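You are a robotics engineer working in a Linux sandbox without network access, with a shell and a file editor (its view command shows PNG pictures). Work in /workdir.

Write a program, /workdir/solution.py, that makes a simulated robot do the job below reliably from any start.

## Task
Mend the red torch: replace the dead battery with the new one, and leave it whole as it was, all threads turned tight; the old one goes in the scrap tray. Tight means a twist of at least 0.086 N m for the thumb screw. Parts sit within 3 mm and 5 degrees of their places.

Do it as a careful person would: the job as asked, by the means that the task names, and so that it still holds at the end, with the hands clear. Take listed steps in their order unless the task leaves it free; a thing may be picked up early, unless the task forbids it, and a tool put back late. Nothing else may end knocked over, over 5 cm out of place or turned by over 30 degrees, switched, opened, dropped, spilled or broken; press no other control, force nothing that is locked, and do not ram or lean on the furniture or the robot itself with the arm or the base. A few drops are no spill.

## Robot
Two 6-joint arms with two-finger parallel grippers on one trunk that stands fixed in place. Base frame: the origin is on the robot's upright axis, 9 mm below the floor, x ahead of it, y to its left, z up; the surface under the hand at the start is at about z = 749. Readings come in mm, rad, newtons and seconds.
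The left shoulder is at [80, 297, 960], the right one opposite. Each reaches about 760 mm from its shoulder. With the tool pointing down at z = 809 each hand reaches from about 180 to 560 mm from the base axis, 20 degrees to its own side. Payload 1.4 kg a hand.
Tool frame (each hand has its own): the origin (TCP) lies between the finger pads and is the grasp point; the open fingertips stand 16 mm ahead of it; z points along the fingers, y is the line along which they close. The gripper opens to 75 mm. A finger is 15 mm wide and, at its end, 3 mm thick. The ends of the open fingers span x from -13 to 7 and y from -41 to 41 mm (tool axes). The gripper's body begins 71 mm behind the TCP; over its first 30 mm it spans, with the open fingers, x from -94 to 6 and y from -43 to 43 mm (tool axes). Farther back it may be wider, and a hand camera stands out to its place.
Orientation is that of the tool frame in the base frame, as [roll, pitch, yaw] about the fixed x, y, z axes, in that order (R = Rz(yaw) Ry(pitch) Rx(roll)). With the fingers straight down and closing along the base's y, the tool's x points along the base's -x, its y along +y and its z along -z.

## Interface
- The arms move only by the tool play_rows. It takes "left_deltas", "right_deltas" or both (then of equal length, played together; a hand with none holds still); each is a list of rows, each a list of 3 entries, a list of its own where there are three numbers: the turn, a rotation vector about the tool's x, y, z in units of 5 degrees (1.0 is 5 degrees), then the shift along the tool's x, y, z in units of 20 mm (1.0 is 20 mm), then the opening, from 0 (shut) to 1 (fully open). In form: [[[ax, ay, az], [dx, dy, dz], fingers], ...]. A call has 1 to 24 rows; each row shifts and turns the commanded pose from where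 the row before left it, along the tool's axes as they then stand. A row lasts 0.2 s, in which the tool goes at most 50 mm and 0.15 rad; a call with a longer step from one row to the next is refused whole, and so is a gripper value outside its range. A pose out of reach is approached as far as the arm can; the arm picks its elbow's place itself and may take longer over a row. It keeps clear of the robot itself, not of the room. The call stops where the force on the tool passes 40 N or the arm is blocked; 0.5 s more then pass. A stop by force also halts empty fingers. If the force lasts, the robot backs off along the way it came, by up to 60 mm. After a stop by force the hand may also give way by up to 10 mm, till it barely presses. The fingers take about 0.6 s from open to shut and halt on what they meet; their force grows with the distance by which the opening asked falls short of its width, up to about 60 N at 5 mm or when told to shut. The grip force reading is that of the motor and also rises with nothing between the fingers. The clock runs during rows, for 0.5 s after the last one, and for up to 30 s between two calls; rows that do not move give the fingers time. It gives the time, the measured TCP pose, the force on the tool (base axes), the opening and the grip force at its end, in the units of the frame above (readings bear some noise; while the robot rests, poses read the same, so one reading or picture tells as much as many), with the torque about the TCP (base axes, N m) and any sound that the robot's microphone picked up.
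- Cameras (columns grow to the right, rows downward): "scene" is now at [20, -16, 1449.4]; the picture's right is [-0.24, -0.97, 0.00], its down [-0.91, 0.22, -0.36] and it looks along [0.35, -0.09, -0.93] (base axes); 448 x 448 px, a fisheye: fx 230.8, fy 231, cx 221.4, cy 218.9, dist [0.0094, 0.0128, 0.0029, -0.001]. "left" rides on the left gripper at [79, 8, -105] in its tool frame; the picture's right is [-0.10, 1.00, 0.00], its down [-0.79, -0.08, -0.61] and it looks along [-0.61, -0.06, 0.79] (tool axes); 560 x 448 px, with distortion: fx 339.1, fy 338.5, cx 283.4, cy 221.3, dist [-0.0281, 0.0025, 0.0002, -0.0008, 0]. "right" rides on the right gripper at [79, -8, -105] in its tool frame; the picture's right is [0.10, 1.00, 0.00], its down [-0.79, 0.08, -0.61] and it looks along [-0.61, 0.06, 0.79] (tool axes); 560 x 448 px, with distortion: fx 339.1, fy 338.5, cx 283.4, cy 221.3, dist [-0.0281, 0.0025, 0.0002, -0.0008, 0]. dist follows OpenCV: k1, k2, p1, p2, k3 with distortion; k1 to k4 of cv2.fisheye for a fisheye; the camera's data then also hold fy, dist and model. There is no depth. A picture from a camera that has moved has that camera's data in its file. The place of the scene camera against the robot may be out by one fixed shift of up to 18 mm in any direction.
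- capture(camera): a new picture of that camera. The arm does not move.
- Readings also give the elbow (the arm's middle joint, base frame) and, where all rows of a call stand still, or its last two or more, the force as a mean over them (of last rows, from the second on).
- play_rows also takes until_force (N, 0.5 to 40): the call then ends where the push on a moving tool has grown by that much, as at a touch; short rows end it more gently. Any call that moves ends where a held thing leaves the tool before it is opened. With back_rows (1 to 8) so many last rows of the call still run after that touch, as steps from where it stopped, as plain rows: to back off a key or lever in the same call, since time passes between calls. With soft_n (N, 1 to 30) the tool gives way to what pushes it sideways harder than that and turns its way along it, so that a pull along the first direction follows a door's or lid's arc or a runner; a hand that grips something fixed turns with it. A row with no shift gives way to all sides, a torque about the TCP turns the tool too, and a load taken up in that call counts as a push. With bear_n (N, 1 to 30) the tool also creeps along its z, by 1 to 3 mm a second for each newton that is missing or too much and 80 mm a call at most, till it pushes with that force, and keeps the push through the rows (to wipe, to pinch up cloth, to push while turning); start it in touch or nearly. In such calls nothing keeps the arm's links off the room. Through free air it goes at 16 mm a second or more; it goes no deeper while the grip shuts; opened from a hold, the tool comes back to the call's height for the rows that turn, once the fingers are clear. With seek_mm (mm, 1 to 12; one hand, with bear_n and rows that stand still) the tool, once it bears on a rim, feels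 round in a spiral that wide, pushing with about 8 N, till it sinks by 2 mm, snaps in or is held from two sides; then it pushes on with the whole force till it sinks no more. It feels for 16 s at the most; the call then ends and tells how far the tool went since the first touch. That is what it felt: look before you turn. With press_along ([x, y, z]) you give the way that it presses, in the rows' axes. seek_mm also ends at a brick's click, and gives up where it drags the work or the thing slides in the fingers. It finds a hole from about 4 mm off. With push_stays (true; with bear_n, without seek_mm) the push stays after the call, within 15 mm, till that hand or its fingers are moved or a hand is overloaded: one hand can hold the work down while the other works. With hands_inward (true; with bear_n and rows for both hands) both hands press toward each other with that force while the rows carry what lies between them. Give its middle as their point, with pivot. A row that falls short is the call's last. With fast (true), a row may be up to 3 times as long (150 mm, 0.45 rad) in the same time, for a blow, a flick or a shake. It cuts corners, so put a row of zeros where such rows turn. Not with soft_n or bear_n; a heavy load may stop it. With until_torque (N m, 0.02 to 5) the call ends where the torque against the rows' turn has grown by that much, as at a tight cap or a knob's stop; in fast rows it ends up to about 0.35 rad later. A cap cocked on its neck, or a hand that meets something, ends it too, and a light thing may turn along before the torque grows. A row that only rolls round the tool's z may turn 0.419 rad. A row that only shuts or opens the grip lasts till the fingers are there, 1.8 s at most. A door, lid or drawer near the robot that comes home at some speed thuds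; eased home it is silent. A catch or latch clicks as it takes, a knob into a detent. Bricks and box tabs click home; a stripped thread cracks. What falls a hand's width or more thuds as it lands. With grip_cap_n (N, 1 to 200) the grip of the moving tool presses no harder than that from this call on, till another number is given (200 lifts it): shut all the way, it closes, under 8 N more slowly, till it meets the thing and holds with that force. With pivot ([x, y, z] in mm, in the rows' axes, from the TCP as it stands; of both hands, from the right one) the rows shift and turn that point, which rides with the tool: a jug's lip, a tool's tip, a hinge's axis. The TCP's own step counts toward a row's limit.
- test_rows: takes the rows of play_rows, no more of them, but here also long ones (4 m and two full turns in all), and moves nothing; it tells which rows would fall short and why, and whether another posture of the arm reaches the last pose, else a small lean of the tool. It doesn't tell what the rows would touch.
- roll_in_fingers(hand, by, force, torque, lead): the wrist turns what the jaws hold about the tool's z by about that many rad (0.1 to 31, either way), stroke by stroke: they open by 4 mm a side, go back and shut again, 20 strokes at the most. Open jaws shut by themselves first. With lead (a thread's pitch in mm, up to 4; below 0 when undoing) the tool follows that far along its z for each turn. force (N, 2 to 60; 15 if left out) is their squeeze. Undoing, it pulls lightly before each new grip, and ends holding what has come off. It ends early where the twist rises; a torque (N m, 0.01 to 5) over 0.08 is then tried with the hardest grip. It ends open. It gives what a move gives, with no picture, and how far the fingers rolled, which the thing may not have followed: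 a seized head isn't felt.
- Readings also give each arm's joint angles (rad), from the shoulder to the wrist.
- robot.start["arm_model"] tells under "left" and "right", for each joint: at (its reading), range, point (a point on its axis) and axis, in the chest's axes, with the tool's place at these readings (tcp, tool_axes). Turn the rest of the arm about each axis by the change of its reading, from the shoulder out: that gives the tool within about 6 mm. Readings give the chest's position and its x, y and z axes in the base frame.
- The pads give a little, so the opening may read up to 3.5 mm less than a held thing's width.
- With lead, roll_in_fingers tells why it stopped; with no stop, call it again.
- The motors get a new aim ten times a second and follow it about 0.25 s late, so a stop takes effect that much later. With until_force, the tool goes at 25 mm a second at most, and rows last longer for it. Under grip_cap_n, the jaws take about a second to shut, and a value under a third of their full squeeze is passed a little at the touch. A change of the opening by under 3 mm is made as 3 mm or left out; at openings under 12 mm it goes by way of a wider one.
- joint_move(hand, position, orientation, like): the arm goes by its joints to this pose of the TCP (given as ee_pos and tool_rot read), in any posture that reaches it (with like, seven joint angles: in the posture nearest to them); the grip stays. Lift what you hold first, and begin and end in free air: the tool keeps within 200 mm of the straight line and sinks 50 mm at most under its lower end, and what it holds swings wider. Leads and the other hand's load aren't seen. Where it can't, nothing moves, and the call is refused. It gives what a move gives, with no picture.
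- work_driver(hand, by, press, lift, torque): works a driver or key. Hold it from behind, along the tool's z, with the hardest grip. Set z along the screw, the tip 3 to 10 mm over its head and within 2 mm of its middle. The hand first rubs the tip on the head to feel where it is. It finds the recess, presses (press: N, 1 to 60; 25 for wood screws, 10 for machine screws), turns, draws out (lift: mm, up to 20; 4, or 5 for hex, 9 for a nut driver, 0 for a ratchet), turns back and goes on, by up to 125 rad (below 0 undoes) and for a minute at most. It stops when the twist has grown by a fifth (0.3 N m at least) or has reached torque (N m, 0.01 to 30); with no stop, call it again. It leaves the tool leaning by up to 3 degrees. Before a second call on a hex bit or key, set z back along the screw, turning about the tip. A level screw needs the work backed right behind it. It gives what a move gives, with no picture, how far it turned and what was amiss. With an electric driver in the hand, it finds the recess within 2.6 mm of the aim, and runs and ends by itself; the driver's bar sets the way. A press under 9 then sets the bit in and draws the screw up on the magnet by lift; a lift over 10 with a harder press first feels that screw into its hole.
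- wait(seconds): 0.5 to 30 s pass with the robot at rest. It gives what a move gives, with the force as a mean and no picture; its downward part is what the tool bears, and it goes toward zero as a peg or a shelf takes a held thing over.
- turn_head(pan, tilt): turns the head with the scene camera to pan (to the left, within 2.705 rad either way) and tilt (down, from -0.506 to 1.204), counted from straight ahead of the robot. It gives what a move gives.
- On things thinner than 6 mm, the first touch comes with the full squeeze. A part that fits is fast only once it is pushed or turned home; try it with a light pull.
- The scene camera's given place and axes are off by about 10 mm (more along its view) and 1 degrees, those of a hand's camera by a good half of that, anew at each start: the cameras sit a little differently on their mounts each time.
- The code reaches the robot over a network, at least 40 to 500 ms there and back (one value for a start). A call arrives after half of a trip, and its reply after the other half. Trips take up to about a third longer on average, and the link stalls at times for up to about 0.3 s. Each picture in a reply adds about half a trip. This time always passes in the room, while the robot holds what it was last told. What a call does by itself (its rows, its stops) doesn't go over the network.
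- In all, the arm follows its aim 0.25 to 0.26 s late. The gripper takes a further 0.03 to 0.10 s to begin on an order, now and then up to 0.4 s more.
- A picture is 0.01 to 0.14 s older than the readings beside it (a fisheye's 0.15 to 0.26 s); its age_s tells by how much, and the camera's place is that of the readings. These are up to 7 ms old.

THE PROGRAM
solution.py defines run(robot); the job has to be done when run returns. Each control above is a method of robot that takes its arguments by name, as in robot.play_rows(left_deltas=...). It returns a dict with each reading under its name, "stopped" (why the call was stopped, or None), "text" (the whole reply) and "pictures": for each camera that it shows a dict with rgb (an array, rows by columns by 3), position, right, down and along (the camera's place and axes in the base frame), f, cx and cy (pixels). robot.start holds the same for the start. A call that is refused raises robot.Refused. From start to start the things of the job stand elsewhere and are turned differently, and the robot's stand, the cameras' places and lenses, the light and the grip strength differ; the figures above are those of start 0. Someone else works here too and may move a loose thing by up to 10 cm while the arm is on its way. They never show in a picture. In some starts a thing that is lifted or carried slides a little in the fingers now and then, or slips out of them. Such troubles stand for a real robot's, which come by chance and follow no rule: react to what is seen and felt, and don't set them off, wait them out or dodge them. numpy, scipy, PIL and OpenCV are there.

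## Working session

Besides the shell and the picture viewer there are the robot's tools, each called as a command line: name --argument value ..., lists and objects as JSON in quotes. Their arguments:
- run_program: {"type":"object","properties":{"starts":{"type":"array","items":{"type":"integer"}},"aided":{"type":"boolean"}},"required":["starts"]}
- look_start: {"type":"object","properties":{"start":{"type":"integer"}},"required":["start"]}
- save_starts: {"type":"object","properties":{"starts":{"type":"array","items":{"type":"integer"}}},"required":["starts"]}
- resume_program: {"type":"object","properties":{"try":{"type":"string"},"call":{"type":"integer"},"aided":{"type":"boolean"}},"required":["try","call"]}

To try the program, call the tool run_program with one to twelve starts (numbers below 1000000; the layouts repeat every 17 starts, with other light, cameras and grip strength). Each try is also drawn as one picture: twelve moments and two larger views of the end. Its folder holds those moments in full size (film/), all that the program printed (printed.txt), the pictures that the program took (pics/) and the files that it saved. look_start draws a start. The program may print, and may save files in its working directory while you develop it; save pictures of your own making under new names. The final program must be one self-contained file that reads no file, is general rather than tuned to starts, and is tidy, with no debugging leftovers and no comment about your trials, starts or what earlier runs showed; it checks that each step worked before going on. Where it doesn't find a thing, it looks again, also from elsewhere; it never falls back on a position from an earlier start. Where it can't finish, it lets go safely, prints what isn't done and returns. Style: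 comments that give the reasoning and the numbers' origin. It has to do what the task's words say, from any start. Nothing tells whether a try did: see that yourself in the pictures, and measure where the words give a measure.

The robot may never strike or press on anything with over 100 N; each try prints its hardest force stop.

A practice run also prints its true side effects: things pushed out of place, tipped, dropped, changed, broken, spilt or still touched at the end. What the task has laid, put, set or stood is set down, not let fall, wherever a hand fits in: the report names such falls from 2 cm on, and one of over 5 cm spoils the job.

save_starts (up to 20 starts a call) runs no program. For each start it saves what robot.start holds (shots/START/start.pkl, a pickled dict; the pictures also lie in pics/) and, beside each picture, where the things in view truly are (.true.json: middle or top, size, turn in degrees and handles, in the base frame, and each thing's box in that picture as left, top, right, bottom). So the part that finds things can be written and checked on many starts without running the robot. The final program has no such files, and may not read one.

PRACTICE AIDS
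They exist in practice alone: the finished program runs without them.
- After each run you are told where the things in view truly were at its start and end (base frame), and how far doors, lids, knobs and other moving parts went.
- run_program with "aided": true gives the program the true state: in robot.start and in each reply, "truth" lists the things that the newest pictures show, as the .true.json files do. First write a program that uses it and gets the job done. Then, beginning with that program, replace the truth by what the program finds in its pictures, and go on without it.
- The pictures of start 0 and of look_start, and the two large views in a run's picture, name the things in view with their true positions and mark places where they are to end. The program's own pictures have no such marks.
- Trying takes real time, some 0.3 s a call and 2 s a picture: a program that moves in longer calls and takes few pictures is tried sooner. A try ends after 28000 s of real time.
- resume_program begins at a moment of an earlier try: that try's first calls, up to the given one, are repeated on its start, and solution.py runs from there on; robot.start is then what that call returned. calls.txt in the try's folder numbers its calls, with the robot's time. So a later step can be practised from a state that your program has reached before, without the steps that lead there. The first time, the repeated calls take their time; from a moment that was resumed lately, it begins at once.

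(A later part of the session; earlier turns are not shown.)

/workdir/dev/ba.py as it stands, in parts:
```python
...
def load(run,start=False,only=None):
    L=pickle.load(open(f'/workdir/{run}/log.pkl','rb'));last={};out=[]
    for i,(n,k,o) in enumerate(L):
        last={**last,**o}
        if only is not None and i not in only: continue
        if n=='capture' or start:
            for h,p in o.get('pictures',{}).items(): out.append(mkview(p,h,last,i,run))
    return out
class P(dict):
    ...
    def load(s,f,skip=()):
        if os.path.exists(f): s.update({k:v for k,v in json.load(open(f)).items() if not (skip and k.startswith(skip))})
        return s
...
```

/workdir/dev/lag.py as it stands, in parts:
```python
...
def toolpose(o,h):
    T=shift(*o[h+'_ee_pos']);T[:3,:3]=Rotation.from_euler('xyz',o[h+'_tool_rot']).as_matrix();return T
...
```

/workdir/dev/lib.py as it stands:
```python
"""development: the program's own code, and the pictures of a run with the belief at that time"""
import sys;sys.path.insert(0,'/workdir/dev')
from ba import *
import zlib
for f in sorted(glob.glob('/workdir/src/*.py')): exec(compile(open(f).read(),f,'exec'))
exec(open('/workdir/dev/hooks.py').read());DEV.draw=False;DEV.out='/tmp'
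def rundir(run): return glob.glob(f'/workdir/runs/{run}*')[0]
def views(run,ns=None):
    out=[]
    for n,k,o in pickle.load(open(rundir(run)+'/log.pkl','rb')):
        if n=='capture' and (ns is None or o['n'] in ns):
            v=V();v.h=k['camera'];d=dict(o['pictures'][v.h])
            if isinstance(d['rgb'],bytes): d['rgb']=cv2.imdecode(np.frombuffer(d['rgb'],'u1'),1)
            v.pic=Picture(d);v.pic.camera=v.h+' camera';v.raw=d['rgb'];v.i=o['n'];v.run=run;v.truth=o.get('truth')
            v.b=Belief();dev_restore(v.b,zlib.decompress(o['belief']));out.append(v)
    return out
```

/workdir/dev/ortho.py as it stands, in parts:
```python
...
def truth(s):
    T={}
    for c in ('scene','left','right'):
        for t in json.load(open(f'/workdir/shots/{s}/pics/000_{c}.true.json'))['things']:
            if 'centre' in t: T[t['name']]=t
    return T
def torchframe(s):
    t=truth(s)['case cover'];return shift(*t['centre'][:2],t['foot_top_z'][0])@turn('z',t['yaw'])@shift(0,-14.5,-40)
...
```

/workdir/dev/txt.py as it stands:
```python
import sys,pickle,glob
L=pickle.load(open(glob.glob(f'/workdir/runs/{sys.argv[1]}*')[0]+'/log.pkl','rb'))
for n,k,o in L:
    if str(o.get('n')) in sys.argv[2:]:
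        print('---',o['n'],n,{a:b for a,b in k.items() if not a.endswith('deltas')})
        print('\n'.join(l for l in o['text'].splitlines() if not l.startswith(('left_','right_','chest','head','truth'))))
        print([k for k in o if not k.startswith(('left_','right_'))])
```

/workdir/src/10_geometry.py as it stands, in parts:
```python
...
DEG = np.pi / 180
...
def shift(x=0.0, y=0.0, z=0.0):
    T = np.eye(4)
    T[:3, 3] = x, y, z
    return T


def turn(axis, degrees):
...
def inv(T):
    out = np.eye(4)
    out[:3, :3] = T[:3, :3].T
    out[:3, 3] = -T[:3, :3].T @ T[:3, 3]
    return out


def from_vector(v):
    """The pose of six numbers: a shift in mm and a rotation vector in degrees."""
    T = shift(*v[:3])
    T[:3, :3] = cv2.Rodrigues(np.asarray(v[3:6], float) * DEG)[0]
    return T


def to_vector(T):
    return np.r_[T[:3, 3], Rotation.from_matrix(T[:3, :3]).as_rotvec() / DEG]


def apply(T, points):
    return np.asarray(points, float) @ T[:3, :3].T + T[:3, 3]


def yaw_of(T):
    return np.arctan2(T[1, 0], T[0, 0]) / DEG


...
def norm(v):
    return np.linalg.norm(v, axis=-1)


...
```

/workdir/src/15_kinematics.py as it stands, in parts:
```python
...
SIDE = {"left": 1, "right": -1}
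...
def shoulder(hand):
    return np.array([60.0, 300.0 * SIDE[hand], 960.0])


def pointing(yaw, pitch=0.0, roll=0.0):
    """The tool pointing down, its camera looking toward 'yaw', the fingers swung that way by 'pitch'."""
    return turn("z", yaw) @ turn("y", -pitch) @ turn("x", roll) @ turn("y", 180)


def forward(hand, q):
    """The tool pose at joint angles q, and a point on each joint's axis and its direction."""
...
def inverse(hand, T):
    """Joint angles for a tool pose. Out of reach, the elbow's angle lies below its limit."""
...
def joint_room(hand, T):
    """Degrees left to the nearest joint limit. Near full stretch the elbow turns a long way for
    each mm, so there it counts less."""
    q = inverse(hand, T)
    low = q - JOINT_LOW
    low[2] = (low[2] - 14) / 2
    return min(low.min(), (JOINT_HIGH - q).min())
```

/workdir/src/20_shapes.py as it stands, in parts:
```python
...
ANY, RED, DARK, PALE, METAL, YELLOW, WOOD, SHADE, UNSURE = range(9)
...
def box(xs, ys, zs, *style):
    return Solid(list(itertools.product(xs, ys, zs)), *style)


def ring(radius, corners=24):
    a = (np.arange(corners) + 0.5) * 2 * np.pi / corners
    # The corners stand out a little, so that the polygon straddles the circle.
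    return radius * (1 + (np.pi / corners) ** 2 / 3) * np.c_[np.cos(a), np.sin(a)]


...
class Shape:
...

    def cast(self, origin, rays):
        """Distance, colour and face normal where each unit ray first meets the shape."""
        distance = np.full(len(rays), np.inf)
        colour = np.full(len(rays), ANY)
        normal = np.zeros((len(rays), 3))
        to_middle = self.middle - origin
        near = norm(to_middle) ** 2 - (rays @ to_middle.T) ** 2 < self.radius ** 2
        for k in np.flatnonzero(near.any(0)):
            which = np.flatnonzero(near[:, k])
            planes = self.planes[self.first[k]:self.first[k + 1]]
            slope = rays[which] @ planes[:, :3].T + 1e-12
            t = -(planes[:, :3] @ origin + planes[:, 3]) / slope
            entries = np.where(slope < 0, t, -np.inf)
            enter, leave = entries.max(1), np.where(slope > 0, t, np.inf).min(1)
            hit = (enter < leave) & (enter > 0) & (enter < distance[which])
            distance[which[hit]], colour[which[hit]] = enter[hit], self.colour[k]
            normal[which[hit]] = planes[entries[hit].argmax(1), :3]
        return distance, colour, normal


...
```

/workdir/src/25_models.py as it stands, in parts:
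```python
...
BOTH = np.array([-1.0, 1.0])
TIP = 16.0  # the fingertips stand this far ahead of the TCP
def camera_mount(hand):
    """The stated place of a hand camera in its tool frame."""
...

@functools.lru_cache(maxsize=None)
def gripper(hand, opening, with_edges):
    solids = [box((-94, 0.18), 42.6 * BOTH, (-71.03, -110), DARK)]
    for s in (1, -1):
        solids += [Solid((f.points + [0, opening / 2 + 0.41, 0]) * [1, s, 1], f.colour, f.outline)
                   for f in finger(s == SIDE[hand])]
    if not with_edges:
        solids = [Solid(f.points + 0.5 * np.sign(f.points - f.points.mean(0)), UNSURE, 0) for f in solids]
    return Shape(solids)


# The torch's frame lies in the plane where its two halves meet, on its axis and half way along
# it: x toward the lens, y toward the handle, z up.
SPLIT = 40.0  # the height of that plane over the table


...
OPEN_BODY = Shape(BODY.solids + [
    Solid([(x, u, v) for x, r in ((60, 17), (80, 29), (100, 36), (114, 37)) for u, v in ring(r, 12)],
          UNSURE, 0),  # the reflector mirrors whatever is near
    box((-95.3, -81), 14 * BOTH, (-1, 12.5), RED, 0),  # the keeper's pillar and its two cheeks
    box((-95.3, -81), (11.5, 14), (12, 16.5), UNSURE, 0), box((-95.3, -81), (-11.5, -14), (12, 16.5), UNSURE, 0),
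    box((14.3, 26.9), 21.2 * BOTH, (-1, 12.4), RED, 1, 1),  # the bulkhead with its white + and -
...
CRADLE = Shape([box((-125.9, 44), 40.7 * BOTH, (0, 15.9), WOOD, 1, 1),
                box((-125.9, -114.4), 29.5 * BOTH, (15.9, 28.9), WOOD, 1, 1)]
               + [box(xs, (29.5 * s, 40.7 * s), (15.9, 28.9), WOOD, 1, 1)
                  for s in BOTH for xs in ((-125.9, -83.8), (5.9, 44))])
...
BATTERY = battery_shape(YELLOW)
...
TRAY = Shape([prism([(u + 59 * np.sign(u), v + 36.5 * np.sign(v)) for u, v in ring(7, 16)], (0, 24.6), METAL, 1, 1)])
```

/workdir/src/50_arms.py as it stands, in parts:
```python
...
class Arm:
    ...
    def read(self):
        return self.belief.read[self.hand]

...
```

View /workdir/dev/m.png

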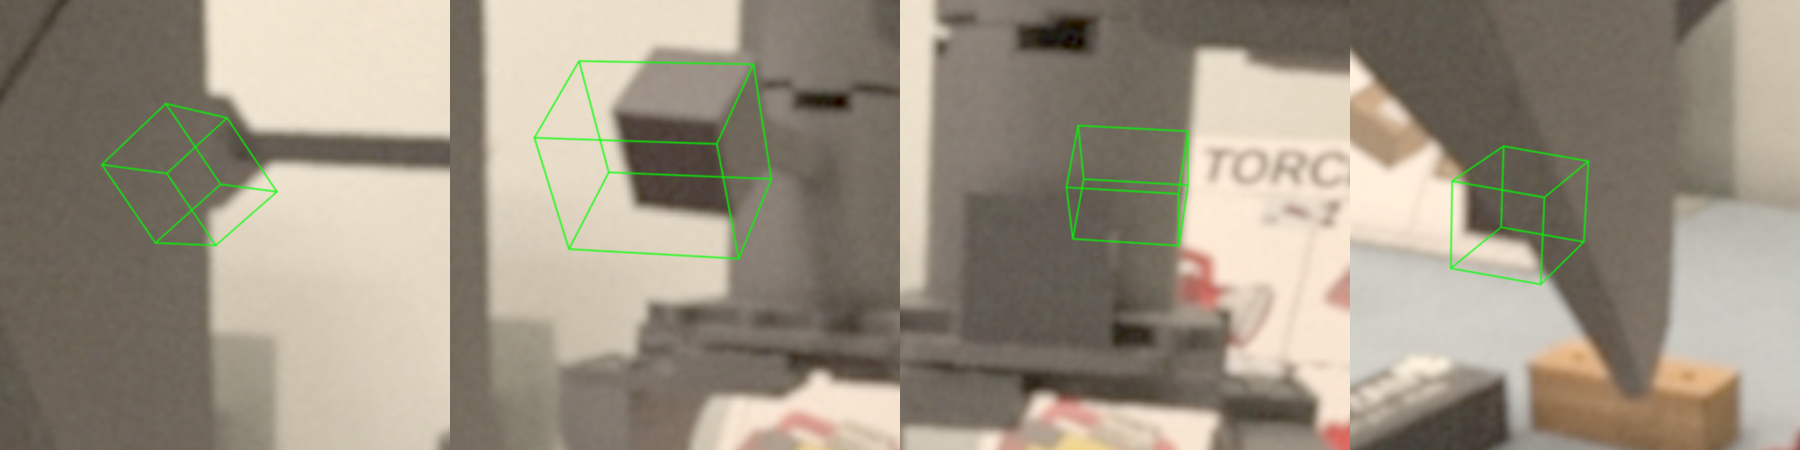

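```bash
cd /workdir && python3 - <<'EOF'
s=open('src/20_shapes.py').read()
s=s.replace('''    def cast(self, origin, rays):''','''    def gap(self, points):
        """The distance to the nearest of the points, understated near corners, negative inside."""
        heights = points @ self.planes[:, :3].T + self.planes[:, 3]
        return np.maximum.reduceat(heights, self.first[:-1], axis=1).min()

    def cast(self, origin, rays):''')
open('src/20_shapes.py','w').write(s)
s=open('src/25_models.py').read()
s=s.replace('''# The torch's frame lies''','''@functools.lru_cache(maxsize=None)
def hand_points(hand, opening):
    """Points on the whole hand, from the fingertips to the wrist, for keeping it clear of things."""
    points = []
    for z in (16, 10, 4, -4, -12, -22, -34, -44, -52, -65):
        back, thickness = np.interp(z, (-52, -35, -16, 16), (-94, -55, -33, -5)), np.interp(z, (-50, -12, 4), (24, 7, 3))
        points += [(x, s * (opening / 2 + y), z) for x in np.linspace(back, 6, int(2 - back / 25))
                   for y in (0, thickness) for s in BOTH]
    points += itertools.product(np.linspace(-94, 6, 5), np.linspace(-43, 43, 4), (-71, -95))
    points += [(u - 44, v, z) for u, v in ring(30, 8) for z in (-130, -165, -200)]
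    points += [(x, 0, -120) for x in (5, 30, 55)]  # the camera's rod, then its housing
    return np.vstack([points, apply(camera_mount(hand), box(11 * BOTH, 11 * BOTH, (-30, -4), DARK).points)])


# The torch's frame lies''')
open('src/25_models.py','w').write(s)
EOF
cat > dev/reach.py <<'EOF'
from lib import *
from ortho import truth,torchframe
BAT=[(267,1,-66),(221,39,-113),(196,71,39),(97,123,-6),(213,32,98),(248,114,179),(163,147,-16),(222,-7,-36),(-1,133,39),(248,20,131),(232,173,-61),(173,90,110),(218,79,148),(220,128,46),(254,42,-172),(223,-13,-17),(144,142,159)]
C=sorted(itertools.product(('left','right'),(0,180),(0,-12,-24,-33),(0,10,-10,20,-20,30,-30),range(0,58,4),(0,10,-10)),key=lambda c:c[4]+1.5*abs(c[3])+abs(c[2])+3*abs(c[5]))
def plan(B,things,z0):
    for h,flip,off,skew,pitch,roll in C:
        G=B@turn('z',flip)@shift(off,0,17)@turn('x',roll)@pointing(skew,pitch)@shift(0,0,-TIP)
        G=shift(*(B@turn('z',flip+skew))[:3,0]*6*np.tan(pitch*DEG))@G
        if joint_room(h,G)<0: continue
        P=apply(G,hand_points(h,75))
        if P[:,2].min()<z0+5 or BATTERY.gap(apply(inv(B),P))<2: continue
        if all(S.gap(apply(inv(T),P))>5 for S,T in things): return h,flip,off,skew,pitch,roll
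if __name__=='__main__':
  for s in range(17):
    T=torchframe(s);t=truth(s)['scrap tray'];things=[(OPEN_BODY,T@shift(0,0,40)),(CRADLE,T),(TRAY,shift(*t['centre'][:2],T[2,3])@turn('z',t['yaw']))]
    B=T@shift(*BAT[s][:2])@turn('z',BAT[s][2])
    print(s,[(int(norm((B[:3,3]-shoulder(h))[:2])),int((yaw_of(B)-np.arctan2(*(B[:3,3]-shoulder(h))[1::-1])/DEG+90)%180-90)) for h in SIDE],plan(B,things,T[2,3]))
EOF
cd dev; time python3 reach.py
```

```text
0 [(644, -83), (593, 38)] ('right', 180, 0, 0, 32, 0)
1 [(637, 45), (661, -9)] ('right', 180, 0, 0, 44, 0)
2 [(698, 24), (687, -26)] ('right', 0, -12, 10, 48, 0)
3 [(561, -35), (728, -89)] ('left', 0, 0, 0, 20, 0)
4 [(700, 84), (631, 31)] ('right', 0, 0, 0, 40, 0)
5 [(621, -22), (713, -75)] ('left', 180, 0, 0, 36, 0)
6 [(687, -37), (691, -89)] ('left', 0, -12, 10, 52, 0)
7 [(647, -42), (546, 77)] ('right', 0, 0, 0, 0, 10)
8 [(415, 6), (659, -56)] ('left', 0, 0, 0, 0, 0)
9 [(631, -62), (541, 56)] ('right', 180, 0, 10, 0, 0)
10 [(830, 81), (572, 35)] ('right', 180, 0, 0, 24, 0)
11 [(634, 82), (690, 28)] ('right', 0, 0, -10, 52, 0)
12 [(718, -49), (677, 80)] ('left', 180, -33, 20, 52, 10)
13 [(720, 28), (725, -20)] ('right', 0, -33, 20, 52, 0)
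14 [(699, -6), (677, -57)] ('left', 180, -24, -10, 48, 0)
15 [(720, -22), (634, -74)] ('right', 0, 0, 30, 48, 0)
16 [(598, -45), (741, 82)] ('left', 180, 0, 0, 36, 0)
real	0m1.889s
user	0m2.008s
sys	0m0.046s
```

```bash
cd /workdir/dev && cat > stiff.py <<'EOF'
from lib import *
def trace(run,prev,n):
    st,arms,rd,_=pickle.loads(zlib.decompress(pickle.load(open(rundir(prev)+'/snaps.pkl','rb'))[n]));cmd={h:arms[h]['command'] for h in SIDE}
    for c,k,o in pickle.load(open(rundir(run)+'/log.pkl','rb')):
        for h in SIDE:
            if h+'_deltas' in k:
                for a,d,j in k[h+'_deltas']: cmd[h]=cmd[h]@from_vector(np.r_[np.array(d)*20,np.array(a)*5])
                yield o['n'],h,cmd[h],toolpose(o,h),o
                if o['stopped']: cmd[h]=toolpose(o,h)
K=np.array([80,80,80,10,10,10.])*DEG
if __name__=='__main__':
 for run,prev,n,ns in (('022','021',302,range(350,363)),('020','018',222,(228,231,233,236,237,239,245,246,248,249)),('021','020',250,(255,257,258,259,261)),('018','017',186,range(187,205))):
  for n,h,C,T,o in trace(run,prev,n):
    if n in ns:
        q=inverse(h,T);dq=q-inverse(h,C);_,pts,ax=forward(h,q);tip=apply(T,[0,0,TIP]);J=np.cross(ax,tip-pts)/1000
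        F=np.linalg.lstsq(J/K[:,None],dq,rcond=None)[0]
        print(n,h[0],dq,'F',F,'res',dq-J@F/K,'read',o[h+'_wrist_force'])
EOF
python3 stiff.py
```

```text
350 r [-0.49 -0.37  0.44  1.33  0.01 -0.64] F [-3.58 -2.92  1.9 ] res [-0.03  0.01 -0.04 -0.06 -0.02 -0.39] read [6.5, 2.5, -4.9]
352 r [-0.89 -0.94  1.55  0.2  -0.54 -0.59] F [-7.99 -6.11  6.1 ] res [ 0.08  0.3   0.76 -0.36  0.02 -0.49] read [-6.1, -2.1, 4.5]
354 r [-0.56 -2.36  0.85 -3.27 -0.45  0.25] F [-8.76 -6.96  8.31] res [ 0.63 -0.32  0.48 -0.08  0.26 -0.3 ] read [-2.3, -0.4, 4.9]
356 r [-0.5  -1.41  0.17 -4.93 -0.21  0.34] F [-4.02 -3.64  6.19] res [ 0.2   0.42  0.5  -0.32  0.08 -0.46] read [2.0, 1.5, 2.5]
358 r [-0.38 -1.36 -0.23 -4.54 -0.16  0.51] F [-2.42 -2.42  5.05] res [ 0.11  0.2   0.22 -0.15  0.04 -0.25] read [2.9, 1.6, 1.5]
360 r [-0.45 -1.3   0.93 -3.91 -0.26  0.23] F [-6.41 -5.45  7.33] res [ 0.45  0.31  0.54 -0.28  0.16 -0.4 ] read [-1.0, 0.0, 2.6]
362 r [-0.55 -0.04  0.98  0.04  0.03 -0.3 ] F [-3.31 -2.86  2.55] res [-0.07  0.42  0.56 -0.28 -0.03 -0.23] read [3.2, 1.5, -4.1]
228 r [-0.18 -1.18  1.25  0.85  0.34 -0.38] F [-3.28 -6.97  4.12] res [ 0.71 -0.34  0.59 -0.1   0.28 -0.2 ] read [1.0, 1.1, -2.0]
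231 r [-0.34 -2.6   1.07 -2.37 -2.26  0.39] F [ -6.82 -11.1    9.37] res [ 0.57 -0.34  0.44 -0.03  0.23 -0.04] read [-4.2, -5.7, 8.5]
233 l [-0.    0.51  0.2  -0.55 -0.02 -0.02] F [ 0.12  0.08 -1.98] res [ 0.03  0.03 -0.04  0.    0.01  0.03] read [0.0, 0.2, -2.5]
236 l [ 0.09  1.43  0.9  -1.99  0.    0.07] F [ 0.5   0.23 -6.25] res [ 0.19 -0.09  0.17 -0.04  0.1   0.25] read [0.9, -0.2, -4.7]
237 l [-0.11  1.9   0.87 -2.17  0.   -0.02] F [ 0.47  0.41 -7.57] res [ 0.03  0.04 -0.05 -0.01  0.05  0.2 ] read [0.0, 0.0, -7.0]
239 l [-0.13  2.26  0.86 -2.31 -0.02 -0.03] F [ 0.42  0.48 -8.56] res [ 0.03  0.15 -0.21  0.01  0.05  0.2 ] read [1.5, 0.1, -7.5]
245 l [-0.12  1.13  0.48 -0.59  0.08 -0.02] F [-0.09  0.46 -4.06] res [-0.01  0.1  -0.15  0.01  0.01  0.07] read [-1.6, 1.2, -3.9]
246 l [-0.11  1.32  0.44 -0.84  0.03 -0.02] F [-0.    0.41 -4.58] res [-0.01  0.16 -0.24  0.02  0.02  0.09] read [1.0, -0.5, -3.5]
248 l [-0.13  1.3   0.35 -0.63  0.08 -0.03] F [-0.08  0.47 -4.28] res [-0.02  0.21 -0.31  0.03  0.01  0.07] read [-4.3, 0.9, -3.7]
249 l [-0.07  1.05  0.64 -0.77  0.03  0.03] F [-0.02  0.36 -4.18] res [ 0.02 -0.    0.01 -0.01  0.03  0.12] read [0.4, -0.1, -3.8]
255 l [-0.04  1.15  0.69 -0.81 -0.26 -0.03] F [-0.11  0.18 -4.56] res [-0.    0.01 -0.02  0.    0.    0.01] read [-1.7, 2.1, -5.3]
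257 l [ 0.29  0.9   0.54 -1.33  0.4   0.04] F [ 0.1  -0.1  -5.48] res [ 0.27  0.08 -0.11  0.01  0.05  0.03] read [2.9, 2.4, -2.4]
258 l [ 0.18  0.6   0.33 -1.23  0.36  0.22] F [ 0.23  0.01 -4.2 ] res [ 0.17 -0.01 -0.02  0.01  0.07  0.2 ] read [-3.5, -1.9, -0.2]
259 l [-0.34 -1.08 -0.49  1.16 -0.03 -0.24] F [-0.13  0.61  6.34] res [-0.24 -0.09  0.15 -0.03 -0.07 -0.14] read [-0.5, -0.7, 7.4]
261 l [-0.22 -1.18 -0.51  1.24 -0.01 -0.12] F [-0.13  0.63  6.79] res [-0.11 -0.13  0.17 -0.02 -0.02 -0.02] read [0.2, -0.7, 0.6]
```

```bash
cd /workdir/dev && cat > t.py <<'EOF'
from stiff import *
for c,k,o in pickle.load(open(rundir('020')+'/log.pkl','rb')):
    if c=='play_rows': print(o['n'],list(k)[0][0],o['right_ee_pos'],o['right_wrist_force'],o['right_moment'])
for run,prev,n0 in (('020','018',222),('021','020',250),('023','022',363)):
  for n,h,C,T,o in trace(run,prev,n0):
    if h=='right': print(n,inverse(h,T)-inverse(h,C),inverse(h,C))
EOF
python3 t.py; python3 txt.py 021 259 261 262; python3 txt.py 020 231
```

```text
223 r [396.4, 72.7, 887.8] [1.4, -0.8, 3.2] [-0.02, 0.08, 0.06]
225 r [428.4, 112.4, 821.7] [-4.2, -3.0, 3.6] [-0.05, 0.0, 0.03]
227 r [427.8, 114.4, 812.9] [-0.8, -0.7, 3.7] [-0.12, 0.03, -0.04]
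228 r [430.9, 117.1, 816.9] [1.0, 1.1, -2.0] [-0.03, 0.03, -0.03]
231 r [430.8, 120.9, 807.6] [-4.2, -5.7, 8.5] [-0.01, -0.1, -0.05]
233 l [431.1, 120.7, 807.7] [-5.1, -5.4, 7.9] [-0.03, -0.1, -0.06]
234 l [431.1, 120.7, 807.7] [-5.2, -5.0, 7.5] [-0.05, -0.07, -0.05]
236 l [431.2, 120.8, 808.1] [-4.3, -5.0, 7.4] [-0.06, -0.02, 0.04]
237 l [431.6, 121.0, 808.6] [-5.8, -5.5, 7.6] [-0.06, -0.02, -0.01]
239 l [431.5, 121.1, 808.7] [-4.2, -5.0, 7.8] [-0.05, -0.04, -0.02]
240 l [431.4, 120.7, 807.8] [-4.8, -5.2, 7.2] [0.09, -0.1, 0.0]
242 l [431.5, 120.6, 807.7] [-4.4, -4.9, 7.4] [0.02, -0.03, 0.06]
243 l [431.6, 120.6, 807.7] [-4.8, -4.7, 6.9] [0.03, -0.03, 0.05]
245 l [431.8, 120.5, 807.7] [-4.4, -3.8, 5.9] [0.07, -0.05, 0.04]
246 l [431.9, 120.5, 807.7] [-4.5, -4.4, 7.0] [0.04, -0.01, 0.01]
248 l [431.9, 120.5, 807.7] [-3.1, -4.2, 7.1] [0.02, -0.01, 0.04]
249 l [432.2, 120.7, 807.9] [-4.8, -4.7, 6.3] [0.04, -0.04, 0.04]
223 [-0.5  -0.43  0.23  0.78  0.18  0.08] [ 41.34  24.93 125.89 -28.97  83.51  85.92]
225 [-0.34 -1.26  1.56  0.03 -0.06  0.06] [ 42.75  43.63 110.29 -28.95  85.82  86.59]
227 [-0.25 -1.23  1.75  0.47  0.19 -0.17] [ 42.36  45.65 109.77 -31.52  83.9   86.9 ]
228 [-0.18 -1.18  1.25  0.85  0.34 -0.38] [ 42.25  45.66 109.52 -31.91  83.62  87.12]
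231 [-0.34 -2.6   1.07 -2.37 -2.26  0.39] [ 42.01  50.8  110.55 -37.07  83.81  86.94]
251 [-0.24 -0.05  1.07 -0.18 -0.    0.24] [ 41.99  43.45 111.22 -30.39  83.8   86.88]
252 [-0.29 -0.01 -0.19  0.77  0.29  0.04] [ 39.59   8.87 131.99 -16.37  81.79  85.56]
253 [-0.15 -0.16  0.8   0.43 -0.01  0.15] [25.58 26.35 74.98 80.68 90.22 -3.52]
297 [-0.79 -0.2   0.67  0.62  0.24 -0.22] [26.97 55.64 48.51 77.79 90.21 37.86]
299 [-0.44 -0.03  0.55  0.36  0.45  0.33] [ 27.62  27.7   96.13  38.33  86.01 -10.75]
301 [-0.36 -0.39  0.86  0.27 -0.41  0.37] [ 44.33  55.55  54.59  76.85 110.21 -74.25]
364 [-0.31  0.11 -0.    1.12  0.22 -0.24] [ 17.51  27.03 119.8  -22.57  84.25  85.95]
365 [-0.61  0.27  0.17  0.68 -0.14  0.22] [ 51.53   3.72 115.43  27.08  88.76  -2.24]
--- 259 play_rows {}
clock: 428.6
left joints allow a turn about the tool's z of: [2.443, -1.745]
['stopped', 'text', 'clock', "left joints allow a turn about the tool's z of", 'chest position', 'chest axes', 'head pan, tilt', 'truth', 'pictures', 'n']
--- 261 play_rows {}
clock: 430.7
left joints allow a turn about the tool's z of: [2.443, -1.745]
['stopped', 'text', 'clock', "left joints allow a turn about the tool's z of", 'chest position', 'chest axes', 'head pan, tilt', 'truth', 'pictures', 'n']
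--- 262 play_rows {}
clock: 432.3
left joints allow a turn about the tool's z of: [2.443, -1.745]
['stopped', 'text', 'clock', "left joints allow a turn about the tool's z of", 'chest position', 'chest axes', 'head pan, tilt', 'truth', 'pictures', 'n']
--- 231 play_rows {}
clock: 397.4
right joints allow a turn about the tool's z of: [0.524, -3.665]
['stopped', 'text', 'clock', "right joints allow a turn about the tool's z of", 'chest position', 'chest axes', 'head pan, tilt', 'truth', 'pictures', 'n']
```

```bash
cd /workdir/dev && python3 ortho.py scene | cut -c1-150; python3 - <<'EOF'
from lib import *
from ortho import *
print(truth(0)['leaflet'])
d=pickle.load(open('/workdir/shots/0/start.pkl','rb'));print([k for k in d])
for s in range(17):
    d=pickle.load(open(f'/workdir/shots/{s}/start.pkl','rb'));print(s,d['left_ee_pos'],d['right_ee_pos'],d['head pan, tilt'],to_vector(torchframe(s))[[0,1,2,5]])
EOF
```

```text
0 {'new bat': ([267.0, 1.0], -66), 'scrap t': ([197.0, -123.0], 0), 'leaflet': ([26.0, 318.0], -6)} sh [[-346.0, -197.0], [120.0, -574.0]]
1 {'new bat': ([221.0, 39.0], -113), 'scrap t': ([197.0, -124.0], 0), 'leaflet': ([-80.0, 308.0], 3)} sh [[-372.0, -195.0], [67.0, -604.0]]
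2 {'new bat': ([196.0, 71.0], 39), 'leaflet': ([-583.0, 357.0], 0), 'scrap t': ([195.0, -126.0], 0)} sh [[-481.0, -103.0], [-87.0, -556.0]]
3 {'new bat': ([97.0, 123.0], -6), 'scrap t': ([196.0, -124.0], 0)} sh [[-392.0, -154.0], [10.0, -600.0]]
4 {'new bat': ([213.0, 32.0], 98), 'scrap t': ([196.0, -126.0], 0)} sh [[-468.0, -131.0], [-37.0, -548.0]]
5 {'new bat': ([248.0, 114.0], 179), 'leaflet': ([-74.0, 281.0], -11), 'scrap t': ([212.0, -23.0], 64)} sh [[-330.0, -114.0], [56.0, -573.0]]
6 {'new bat': ([163.0, 147.0], -16), 'scrap t': ([195.0, -127.0], 0)} sh [[-476.0, -106.0], [-37.0, -515.0]]
7 {'new bat': ([222.0, -7.0], -36), 'scrap t': ([195.0, -127.0], 0), 'leaflet': ([-5.0, 287.0], -12)} sh [[-421.0, -84.0], [4.0, -508.0]]
8 {'new bat': ([-1.0, 133.0], 39), 'leaflet': ([7.0, 319.0], -3), 'scrap t': ([235.0, 52.0], 41)} sh [[-351.0, -91.0], [66.0, -523.0]]
9 {'new bat': ([248.0, 20.0], 131), 'scrap t': ([197.0, -124.0], 0), 'leaflet': ([-23.0, 301.0], 14)} sh [[-367.0, -124.0], [100.0, -501.0]]
10 {'new bat': ([232.0, 173.0], -61), 'scrap t': ([197.0, -125.0], 0)} sh [[-426.0, -334.0], [171.0, -397.0]]
11 {'new bat': ([173.0, 90.0], 110), 'scrap t': ([195.0, -127.0], 0), 'leaflet': ([-69.0, 321.0], 5)} sh [[-388.0, -207.0], [72.0, -593.0]]
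12 {'new bat': ([218.0, 79.0], 148), 'scrap t': ([197.0, -124.0], 0)} sh [[-468.0, -132.0], [-37.0, -549.0]]
13 {'new bat': ([220.0, 128.0], 46), 'scrap t': ([197.0, -124.0], 0)} sh [[-465.0, -94.0], [-64.0, -539.0]]
14 {'new bat': ([254.0, 42.0], -172), 'scrap t': ([196.0, -125.0], 0), 'leaflet': ([78.0, 270.0], 15)} sh [[-424.0, -130.0], [-22.0, -576.0]]
15 {'new bat': ([223.0, -13.0], -17), 'scrap t': ([197.0, -125.0], 0)} sh [[-494.0, -83.0], [-116.0, -549.0]]
16 {'new bat': ([144.0, 142.0], 159), 'scrap t': ([196.0, -126.0], 0), 'leaflet': ([-27.0, 313.0], -4)} sh [[-401.0, -106.0], [-32.0, -579.0]]
{'name': 'leaflet', 'centre': [694.0, 335.0, 882.0], 'size': [420.0, 193.0, 265.0], 'yaw': -57.0, 'tilt': 0, 'foot_top_z': [749.0, 1015.0], 'box': [331, 266, 574, 454]}
['stopped', 'text', 'clock', 'left_ee_pos', 'left_tool_rot', 'left_wrist_force', 'left_moment', 'left_opening', 'left_grip_force', 'left_joint angles', 'left_elbow', 'right_ee_pos', 'right_tool_rot', 'right_wrist_force', 'right_moment', 'right_opening', 'right_grip_force', 'right_joint angles', 'right_elbow', 'chest position', 'chest axes', 'head pan, tilt', 'pictures', 'arm_model']
0 [305.9, 249.4, 1015.4] [269.5, -40.7, 992.3] [-0.237, 1.201] [430.73 154.87 749.   -51.  ]
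1 [323.7, 223.9, 974.6] [262.6, -72.1, 997.4] [0.257, 0.904] [456.4  161.11 732.   -47.  ]
2 [251.0, 473.3, 985.9] [261.3, -79.9, 987.0] [-0.346, 1.201] [490.49  62.06 744.   -41.  ]
3 [283.8, 275.1, 989.5] [270.6, -24.9, 989.0] [-0.11, 0.648] [454.3  152.22 746.   -42.  ]
4 [302.4, 142.3, 985.7] [261.2, -80.2, 985.0] [-0.222, 1.201] [479.57  53.93 742.   -46.  ]
5 [327.2, 292.4, 978.5] [272.3, -10.1, 1001.3] [-0.213, 1.201] [385.68 174.89 736.   -40.  ]
6 [253.1, 99.4, 1030.9] [302.0, -140.2, 980.5] [-0.201, 1.201] [462.4   24.11 737.   -47.  ]
7 [254.2, 467.3, 1007.6] [315.1, -108.2, 986.9] [-0.178, 1.126] [416.75  61.75 744.   -45.  ]
8 [294.1, 261.7, 980.6] [271.9, -9.8, 981.0] [0.745, 1.134] [375.93 121.57 738.   -44.  ]
9 [343.9, 197.7, 974.4] [307.0, -128.0, 974.5] [-0.267, 0.763] [386.73  92.87 731.   -51.  ]
10 [300.7, 395.2, 982.0] [283.8, -273.2, 983.9] [0.169, 1.201] [436.58 -88.52 740.   -84.  ]
11 [319.2, 231.3, 977.9] [270.0, -28.5, 977.9] [0.012, 1.189] [467.89 135.68 735.   -50.  ]
12 [291.7, 162.2, 1010.2] [313.1, -107.4, 982.2] [-0.45, 0.997] [480.57  54.93 740.   -46.  ]
13 [298.7, 146.0, 1020.2] [310.8, -118.4, 973.8] [-0.579, 0.977] [468.3   58.22 730.   -42.  ]
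14 [331.8, 213.4, 982.0] [264.9, -67.8, 982.8] [0.642, 1.18] [462.3  113.22 739.   -42.  ]
15 [251.8, 107.7, 1032.0] [296.8, -154.1, 1009.7] [0.049, 1.077] [495.87  53.73 735.   -39.  ]
16 [313.9, 238.5, 985.8] [264.6, -65.4, 986.1] [0.314, 1.0] [441.07 136.57 743.   -38.  ]
```

View /workdir/dev/m.png

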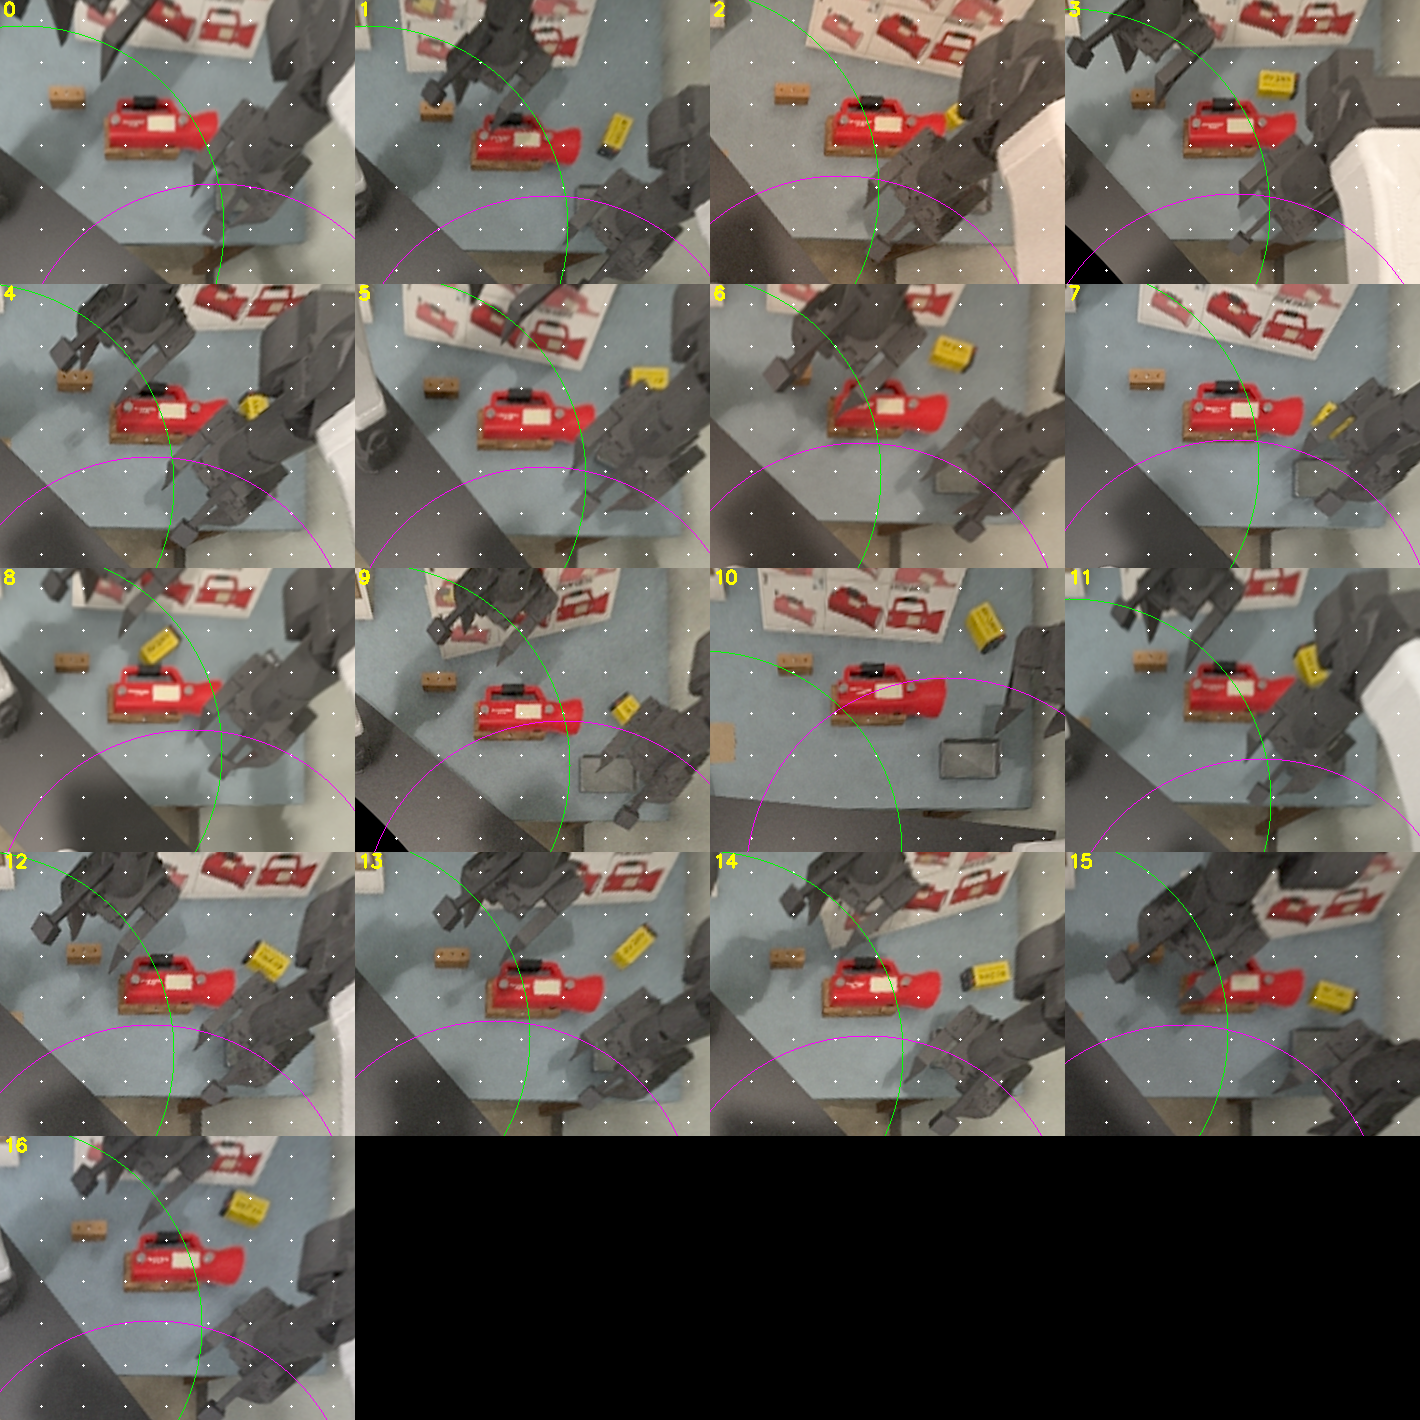

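```bash
cd /workdir && ls runs/023_start0 runs/023_start0/pics | head -40; df -h . | tail -1; du -sh runs; python3 - <<'EOF'
import pickle,cv2,glob,numpy as np
L=[o['pictures'][k['camera']] for n,k,o in pickle.load(open('runs/023_start0/log.pkl','rb')) if n=='capture']
F=sorted(glob.glob('runs/023_start0/pics/*.png')+glob.glob('runs/023_start0/pics/*.jpg'));print(len(L),len(F),[k for k in L[0]])
print(np.abs(cv2.imread(F[-1])[...,::-1].astype(int)-L[-1]['rgb']).max())
EOF
tail -5 runs/023_start0/calls.txt | cut -c1-150
```

```text
runs/023_start0:
calls.txt
film
film.png
fit_0367.jpg
fit_0368.jpg
fit_0371.jpg
fit_0372.jpg
fit_0375.jpg
fit_0376.jpg
fit_0379.jpg
fit_0380.jpg
log.pkl
pics
printed.txt
snaps.pkl
solution.py

runs/023_start0/pics:
425_right.json
425_right.png
430_left.json
430_left.png
431_right.json
431_right.png
432_right.json
432_right.png
434_left.json
434_left.png
435_right.json
435_right.png
436_right.json
436_right.png
438_left.json
438_left.png
439_right.json
439_right.png
440_right.json
440_right.png
442_left.json
/dev/vda        252G  1.9G   80G   3% /
361M	runs
12 13 ['position', 'right', 'down', 'along', 'f', 'cx', 'cy', 'fy', 'dist', 'model', 'age_s', 'rgb']
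0
377 590.9 s capture
378 594.8 s play_rows
379 595.0 s capture
380 595.5 s capture
381 595.9 s capture
```

```bash
cd /workdir && for r in 009 013 018; do echo "#### $r"; sed -n '/^def main/,$p' runs/${r}_start0/solution.py; done; grep -v -e '^    true' -e seen runs/009_start0/printed.txt | sed -n 8,14p | cut -c1-190; echo; sed -n 1,32p runs/013_start0/printed.txt | grep -v '^    true' | cut -c1-190; sed -n 1,24p runs/018_start0/printed.txt | grep -v '^    true'| cut -c1-190
```

```text
#### 009
def main(rig,b,L,R):
  for s,N in (('screw1',10),):
    G=lambda a,z=0,p=0: b.pose('body')@shift(*b.value[s][:3,3])@shift(0,0,z+41)@pointing(a,p)@shift(1,0,-(TIP-4))
    a0,a1=yawrange(L,G);print(a0,a1)
    L.move(raised(L.pose,30));L.swing(G(a0,25));see(rig,b,L,s)
    L.move(G(a0,1),jaws=30)
    n=10
    for i in range(N):
        if i%3==0: see(rig,b,L,s)
        go=[(b.reading_for('left',G(a,.3+(a-a0)/360*.7)),0) for a in np.linspace(a0,a1,n+1)]
        L.play([(go[0][0],30)]+go+[(go[-1][0],30)]+[(b.reading_for('left',G(a,1)),30) for a in np.linspace(a1,a0,n+1)[1:]],fast=True)
    see(rig,b,L,s);snap(rig,s)
  L.move(raised(L.pose,40));L.swing(b.pose('table')@viewpose(L,np.array([-30,30,50]),80,10,200),75)
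  see(rig,b,L,s);snap(rig,'seen')
#### 013
def main(rig,b,L,R):
  for n in ('clip','screw0','screw1'): b.attach(n,'cover',spread([.3,.3,2],.5))
  b.put('cover',inv(shift(0,0,5)@pointing(0)@shift(0,0,-TIP)),spread([2,.3,2],[.3,1,.3]),'left')
  L.play([(P,0) for P in L.line(raised(L.command,45),8)]);pic=L.look();b.fit(pic,['cover','clip','screw1']);tr(rig,'');R.look();tr(rig,'')
  P=b.pose('table')@shift(-60,-150,0)@inv(b.value['cover'])
  R.move(b.pose('table')@shift(200,-200,200)@pointing(90,20))
  L.move(raised(P,100));L.move(raised(P,20));L.move(raised(P,-2),4);L.look();tr(rig,'cover','clip','screw')
  b.attach('cover','table',spread([1,1,2],1));L.grip(75);L.move(raised(P,60));pic=L.look();tr(rig,'cover','clip','screw')
  for n in ('clip','screw0','screw1'): b.loosen(n,spread([.3,.3,3],.5))
  b.fit(pic,['cover','clip','screw1']);L.move(raised(P,120));snap(rig,'cover parked')
  b.loosen('body',spread([1,1,.1],[.5,.1,.5]))
  survey(rig,b,L,[-30,0,50],VIEWS,[['cradle','body']]);tr(rig,'')
#### 018
def main(rig,b,L,R):
    L.move(raised(L.pose,30));L.look()
    P=b.pose('table')@shift(-190,-40,0)@pointing(0)@shift(0,0,-TIP)
    L.move(raised(P,90));L.look();L.move(raised(P,15));L.move(raised(P,-3),4);L.grip(38);L.move(raised(P,50));L.look();tr(rig,'keeper');L.move(raised(P,110),jaws=75)
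    snap(rig,'keeper parked')
    C=lambda h: b.pose('body')@shift(-33,0,2+h)@pointing(0)@shift(0,0,-TIP)
    L.swing(C(50),60);pic=L.look();b.fit(pic,['body','cradle'])
    L.move(C(0),10);L.settle(C(0),1,2);L.grip(0,40);L.look();snap(rig,'battery gripped')
    for h in (6,12,18,24):
        L.move(C(h),3);L.look();tr(rig,'dead','body')
        if DEV.truth['torch body']['centre'][2]>788: return
    L.move(C(65));L.look();snap(rig,'battery out')
    P=b.pose('table')@shift(-70,140,19)@pointing(0)@shift(0,0,-TIP)
    L.move(raised(P,90));L.look();L.move(raised(P,15));L.move(raised(P,-2),4);L.grip(60);L.move(raised(P,50));L.look();tr(rig,'dead');L.move(raised(P,90),jaws=75)
    survey(rig,b,L,[-30,0,40],VIEWS[1:],[['cradle','body']],175);snap(rig,'empty')
    survey(rig,b,L,[-190,-10,0],[(0,0,0),(60,0,0),(120,0,0),(-60,0,0)],[['block']],150)
59 t160/100 L23 fast=True p[42.6 2.0 88.6] r[-90.6 2.1 -0.1] lag[0.7 -1.9 -2.3] F[5 2 -1] M[-0.05 0.04 0.06] o29.8 g0.1 
60 t166/108 L23 fast=True p[43.1 3.4 88.8] r[-90.5 2.4 -0.1] lag[1.2 -0.6 -2.0] F[8 2 -1] M[0.02 0.05 0.07] o29.8 g0.1 
61 t172/116 L23 fast=True p[42.8 2.7 87.1] r[-90.8 2.3 -0.3] lag[0.9 -1.3 -3.8] F[-4 -3 -0] M[0.01 0.00 0.09] o29.8 g0.0 
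63 t179/125 L23 fast=True p[43.5 0.3 89.1] r[-90.9 2.2 -0.3] lag[1.4 -3.3 -2.8] F[0 0 1] M[-0.07 0.04 0.07] o29.8 g0.0 
64 t185/132 L23 fast=True p[43.4 1.7 89.0] r[-90.8 2.0 -0.2] lag[1.3 -1.9 -3.0] F[6 2 -0] M[-0.09 0.02 0.02] o29.6 g0.1 
65 t192/141 L23 fast=True p[42.6 0.2 89.2] r[-91.0 2.1 -0.2] lag[0.5 -3.4 -2.7] F[7 3 -1] M[-0.03 0.06 0.05] o29.8 g0.0 
67 t198/151 L23 fast=True p[43.8 -0.0 90.2] r[-91.4 2.0 -0.1] lag[0.6 -2.8 -2.8] F[6 4 -1] M[-0.06 0.02 0.09] o29.6 g0.1 

87 t226/21 L6  p[2.9 -1.7 119.2] r[0.1 -0.4 -0.9] lag[-0.7 -0.8 -6.9] F[-1 -0 -3] M[-0.02 0.00 0.02] o55.8 g17.8 
   fit l 0.87 z2.4 cover 0.83/244 [-1.4  0.2 -0.1  0.3  0.5 -0.1]; clip 0.93/143 [-1.3  0.3 -0.1  0.3  0.5 -0.2]; screw1 0.95/45 [-1.5  0.4 -3.3 -0.1  0.3 -0. ]
90 t229/26 R8  p[201.5 -203.4 202.9] r[90.1 20.4 0.2] lag[1.5 -3.4 2.9] F[-1 -2 -1] M[0.04 -0.00 -0.03] o75.0 g0.1 
91 t231/28 L6  p[-58.8 -152.3 117.6] r[0.2 0.5 -0.6] lag[0.1 -2.1 -3.5] F[7 1 -2] M[0.00 -0.01 0.03] o55.8 g17.8 
92 t232/30 L3  p[-56.1 -152.6 39.7] r[0.1 1.3 -0.5] lag[2.7 -2.5 -1.3] F[-1 -1 2] M[-0.08 0.03 -0.00] o55.8 g17.7 
93 t234/33 L6  p[-57.5 -153.4 21.9] r[0.1 0.9 -0.5] lag[1.3 -3.4 2.8] F[-2 -1 5] M[-0.19 0.00 0.04] o55.8 g18.0 
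95 t236/34 L2  p[-57.3 -153.1 21.9] r[0.1 0.9 -0.5] lag[1.5 -3.1 2.8] F[-2 -0 1] M[-0.05 0.02 0.04] o74.8 g0.1 
96 t238/35 L3  p[-58.0 -153.4 76.7] r[-0.0 0.2 -0.5] lag[0.7 -3.4 -4.4] F[0 1 -2] M[-0.04 -0.05 -0.01] o74.8 g0.0 
206 t368/32 L1  p[-67.7 -0.0 112.3] r[-0.2 -0.4 -1.5] lag[-0.3 -0.1 -0.1] F[0 -0 -3] M[-0.01 0.01 0.04] o20.8 g60.0 
208 t370/35 L5  p[-188.1 -40.4 104.1] r[0.2 -0.3 -0.5] lag[1.9 -0.4 -1.9] F[5 2 0] M[0.00 0.04 0.02] o20.8 g60.2 
210 t372/37 L3  p[-188.3 -41.4 31.7] r[0.1 0.1 0.1] lag[1.7 -1.5 0.8] F[2 3 -1] M[-0.07 0.01 -0.06] o20.8 g59.8 
211 t374/39 L5  p[-189.4 -39.7 15.5] r[0.2 0.0 0.1] lag[0.6 0.3 2.5] F[2 -0 2] M[-0.02 -0.01 0.06] o21.0 g59.8 
212 t375/40 L2  p[-188.2 -35.3 16.1] r[0.1 0.3 1.2] lag[1.8 4.7 3.1] F[1 0 2] M[-0.00 0.08 0.03] o38.0 g0.0 
213 t376/41 L2  p[-194.0 -38.9 65.9] r[0.2 -0.5 0.4] lag[-4.0 1.1 -0.2] F[2 -0 -3] M[0.07 -0.03 0.08] o38.0 g0.1 
215 t378/42 L3  p[-192.8 -38.6 126.1] r[0.2 -0.8 0.1] lag[-2.9 1.4 0.1] F[-1 -1 -2] M[0.08 0.02 0.01] o75.0 g0.1 
== SNAP 215 keeper parked
216 t380/43 L5  p[-31.7 2.3 109.3] r[-0.5 0.2 -0.4] lag[-0.9 1.1 1.9] F[-7 -4 0] M[0.05 -0.07 0.01] o60.0 g0.2 
   fit l 0.86 z1.6 body 0.82/282 [-0.9  0.1 -0.  -0.1  0.1  0. ]; cradle 0.97/127 [-0.9  0.1  0.  -0.1  0.1  0. ]
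218 t382/44 L6  p[-31.7 1.5 59.1] r[-0.4 0.1 -0.4] lag[-0.6 0.9 1.6] F[-5 -3 1] M[-0.03 0.01 0.06] o60.0 g0.0 
219 t383/45 L1  p[-30.7 -0.6 55.9] r[-0.4 -0.2 -0.8] lag[-0.4 -0.3 0.1] F[-5 -3 1] M[-0.03 -0.02 -0.08] o60.0 g0.0 
220 t384/46 L1  p[-31.3 0.9 56.0] r[-0.3 -0.1 -0.8] lag[-0.8 0.1 -1.3] F[-4 -3 -1] M[-0.01 0.01 0.01] o60.0 g0.1 
221 t386/47 L2 grip_cap_n=40 p[-31.1 0.9 56.1] r[-0.3 -0.1 -0.8] lag[-0.5 0.1 -1.2] F[0 -0 -0] M[0.00 0.04 -0.02] o43.6 g36.7 
== SNAP 222 battery gripped
223 t388/50 L3  p[-31.9 -0.0 56.6] r[-0.4 -0.3 -1.0] lag[-1.0 -0.7 -6.9] F[-6 -3 -3] M[0.03 -0.01 -0.01] o43.6 g36.6 
225 t390/52 L3  p[-34.0 -0.6 58.6] r[-0.3 -0.8 -1.2] lag[-3.1 -1.3 -10.9] F[1 0 -4] M[0.03 0.08 0.00] o43.6 g36.3 
227 t391/54 L3  p[-33.5 -1.1 64.5] r[-0.4 -0.9 -1.4] lag[-2.6 -1.9 -11.0] F[-2 -1 -4] M[0.04 0.06 -0.02] o43.6 g36.7 
```

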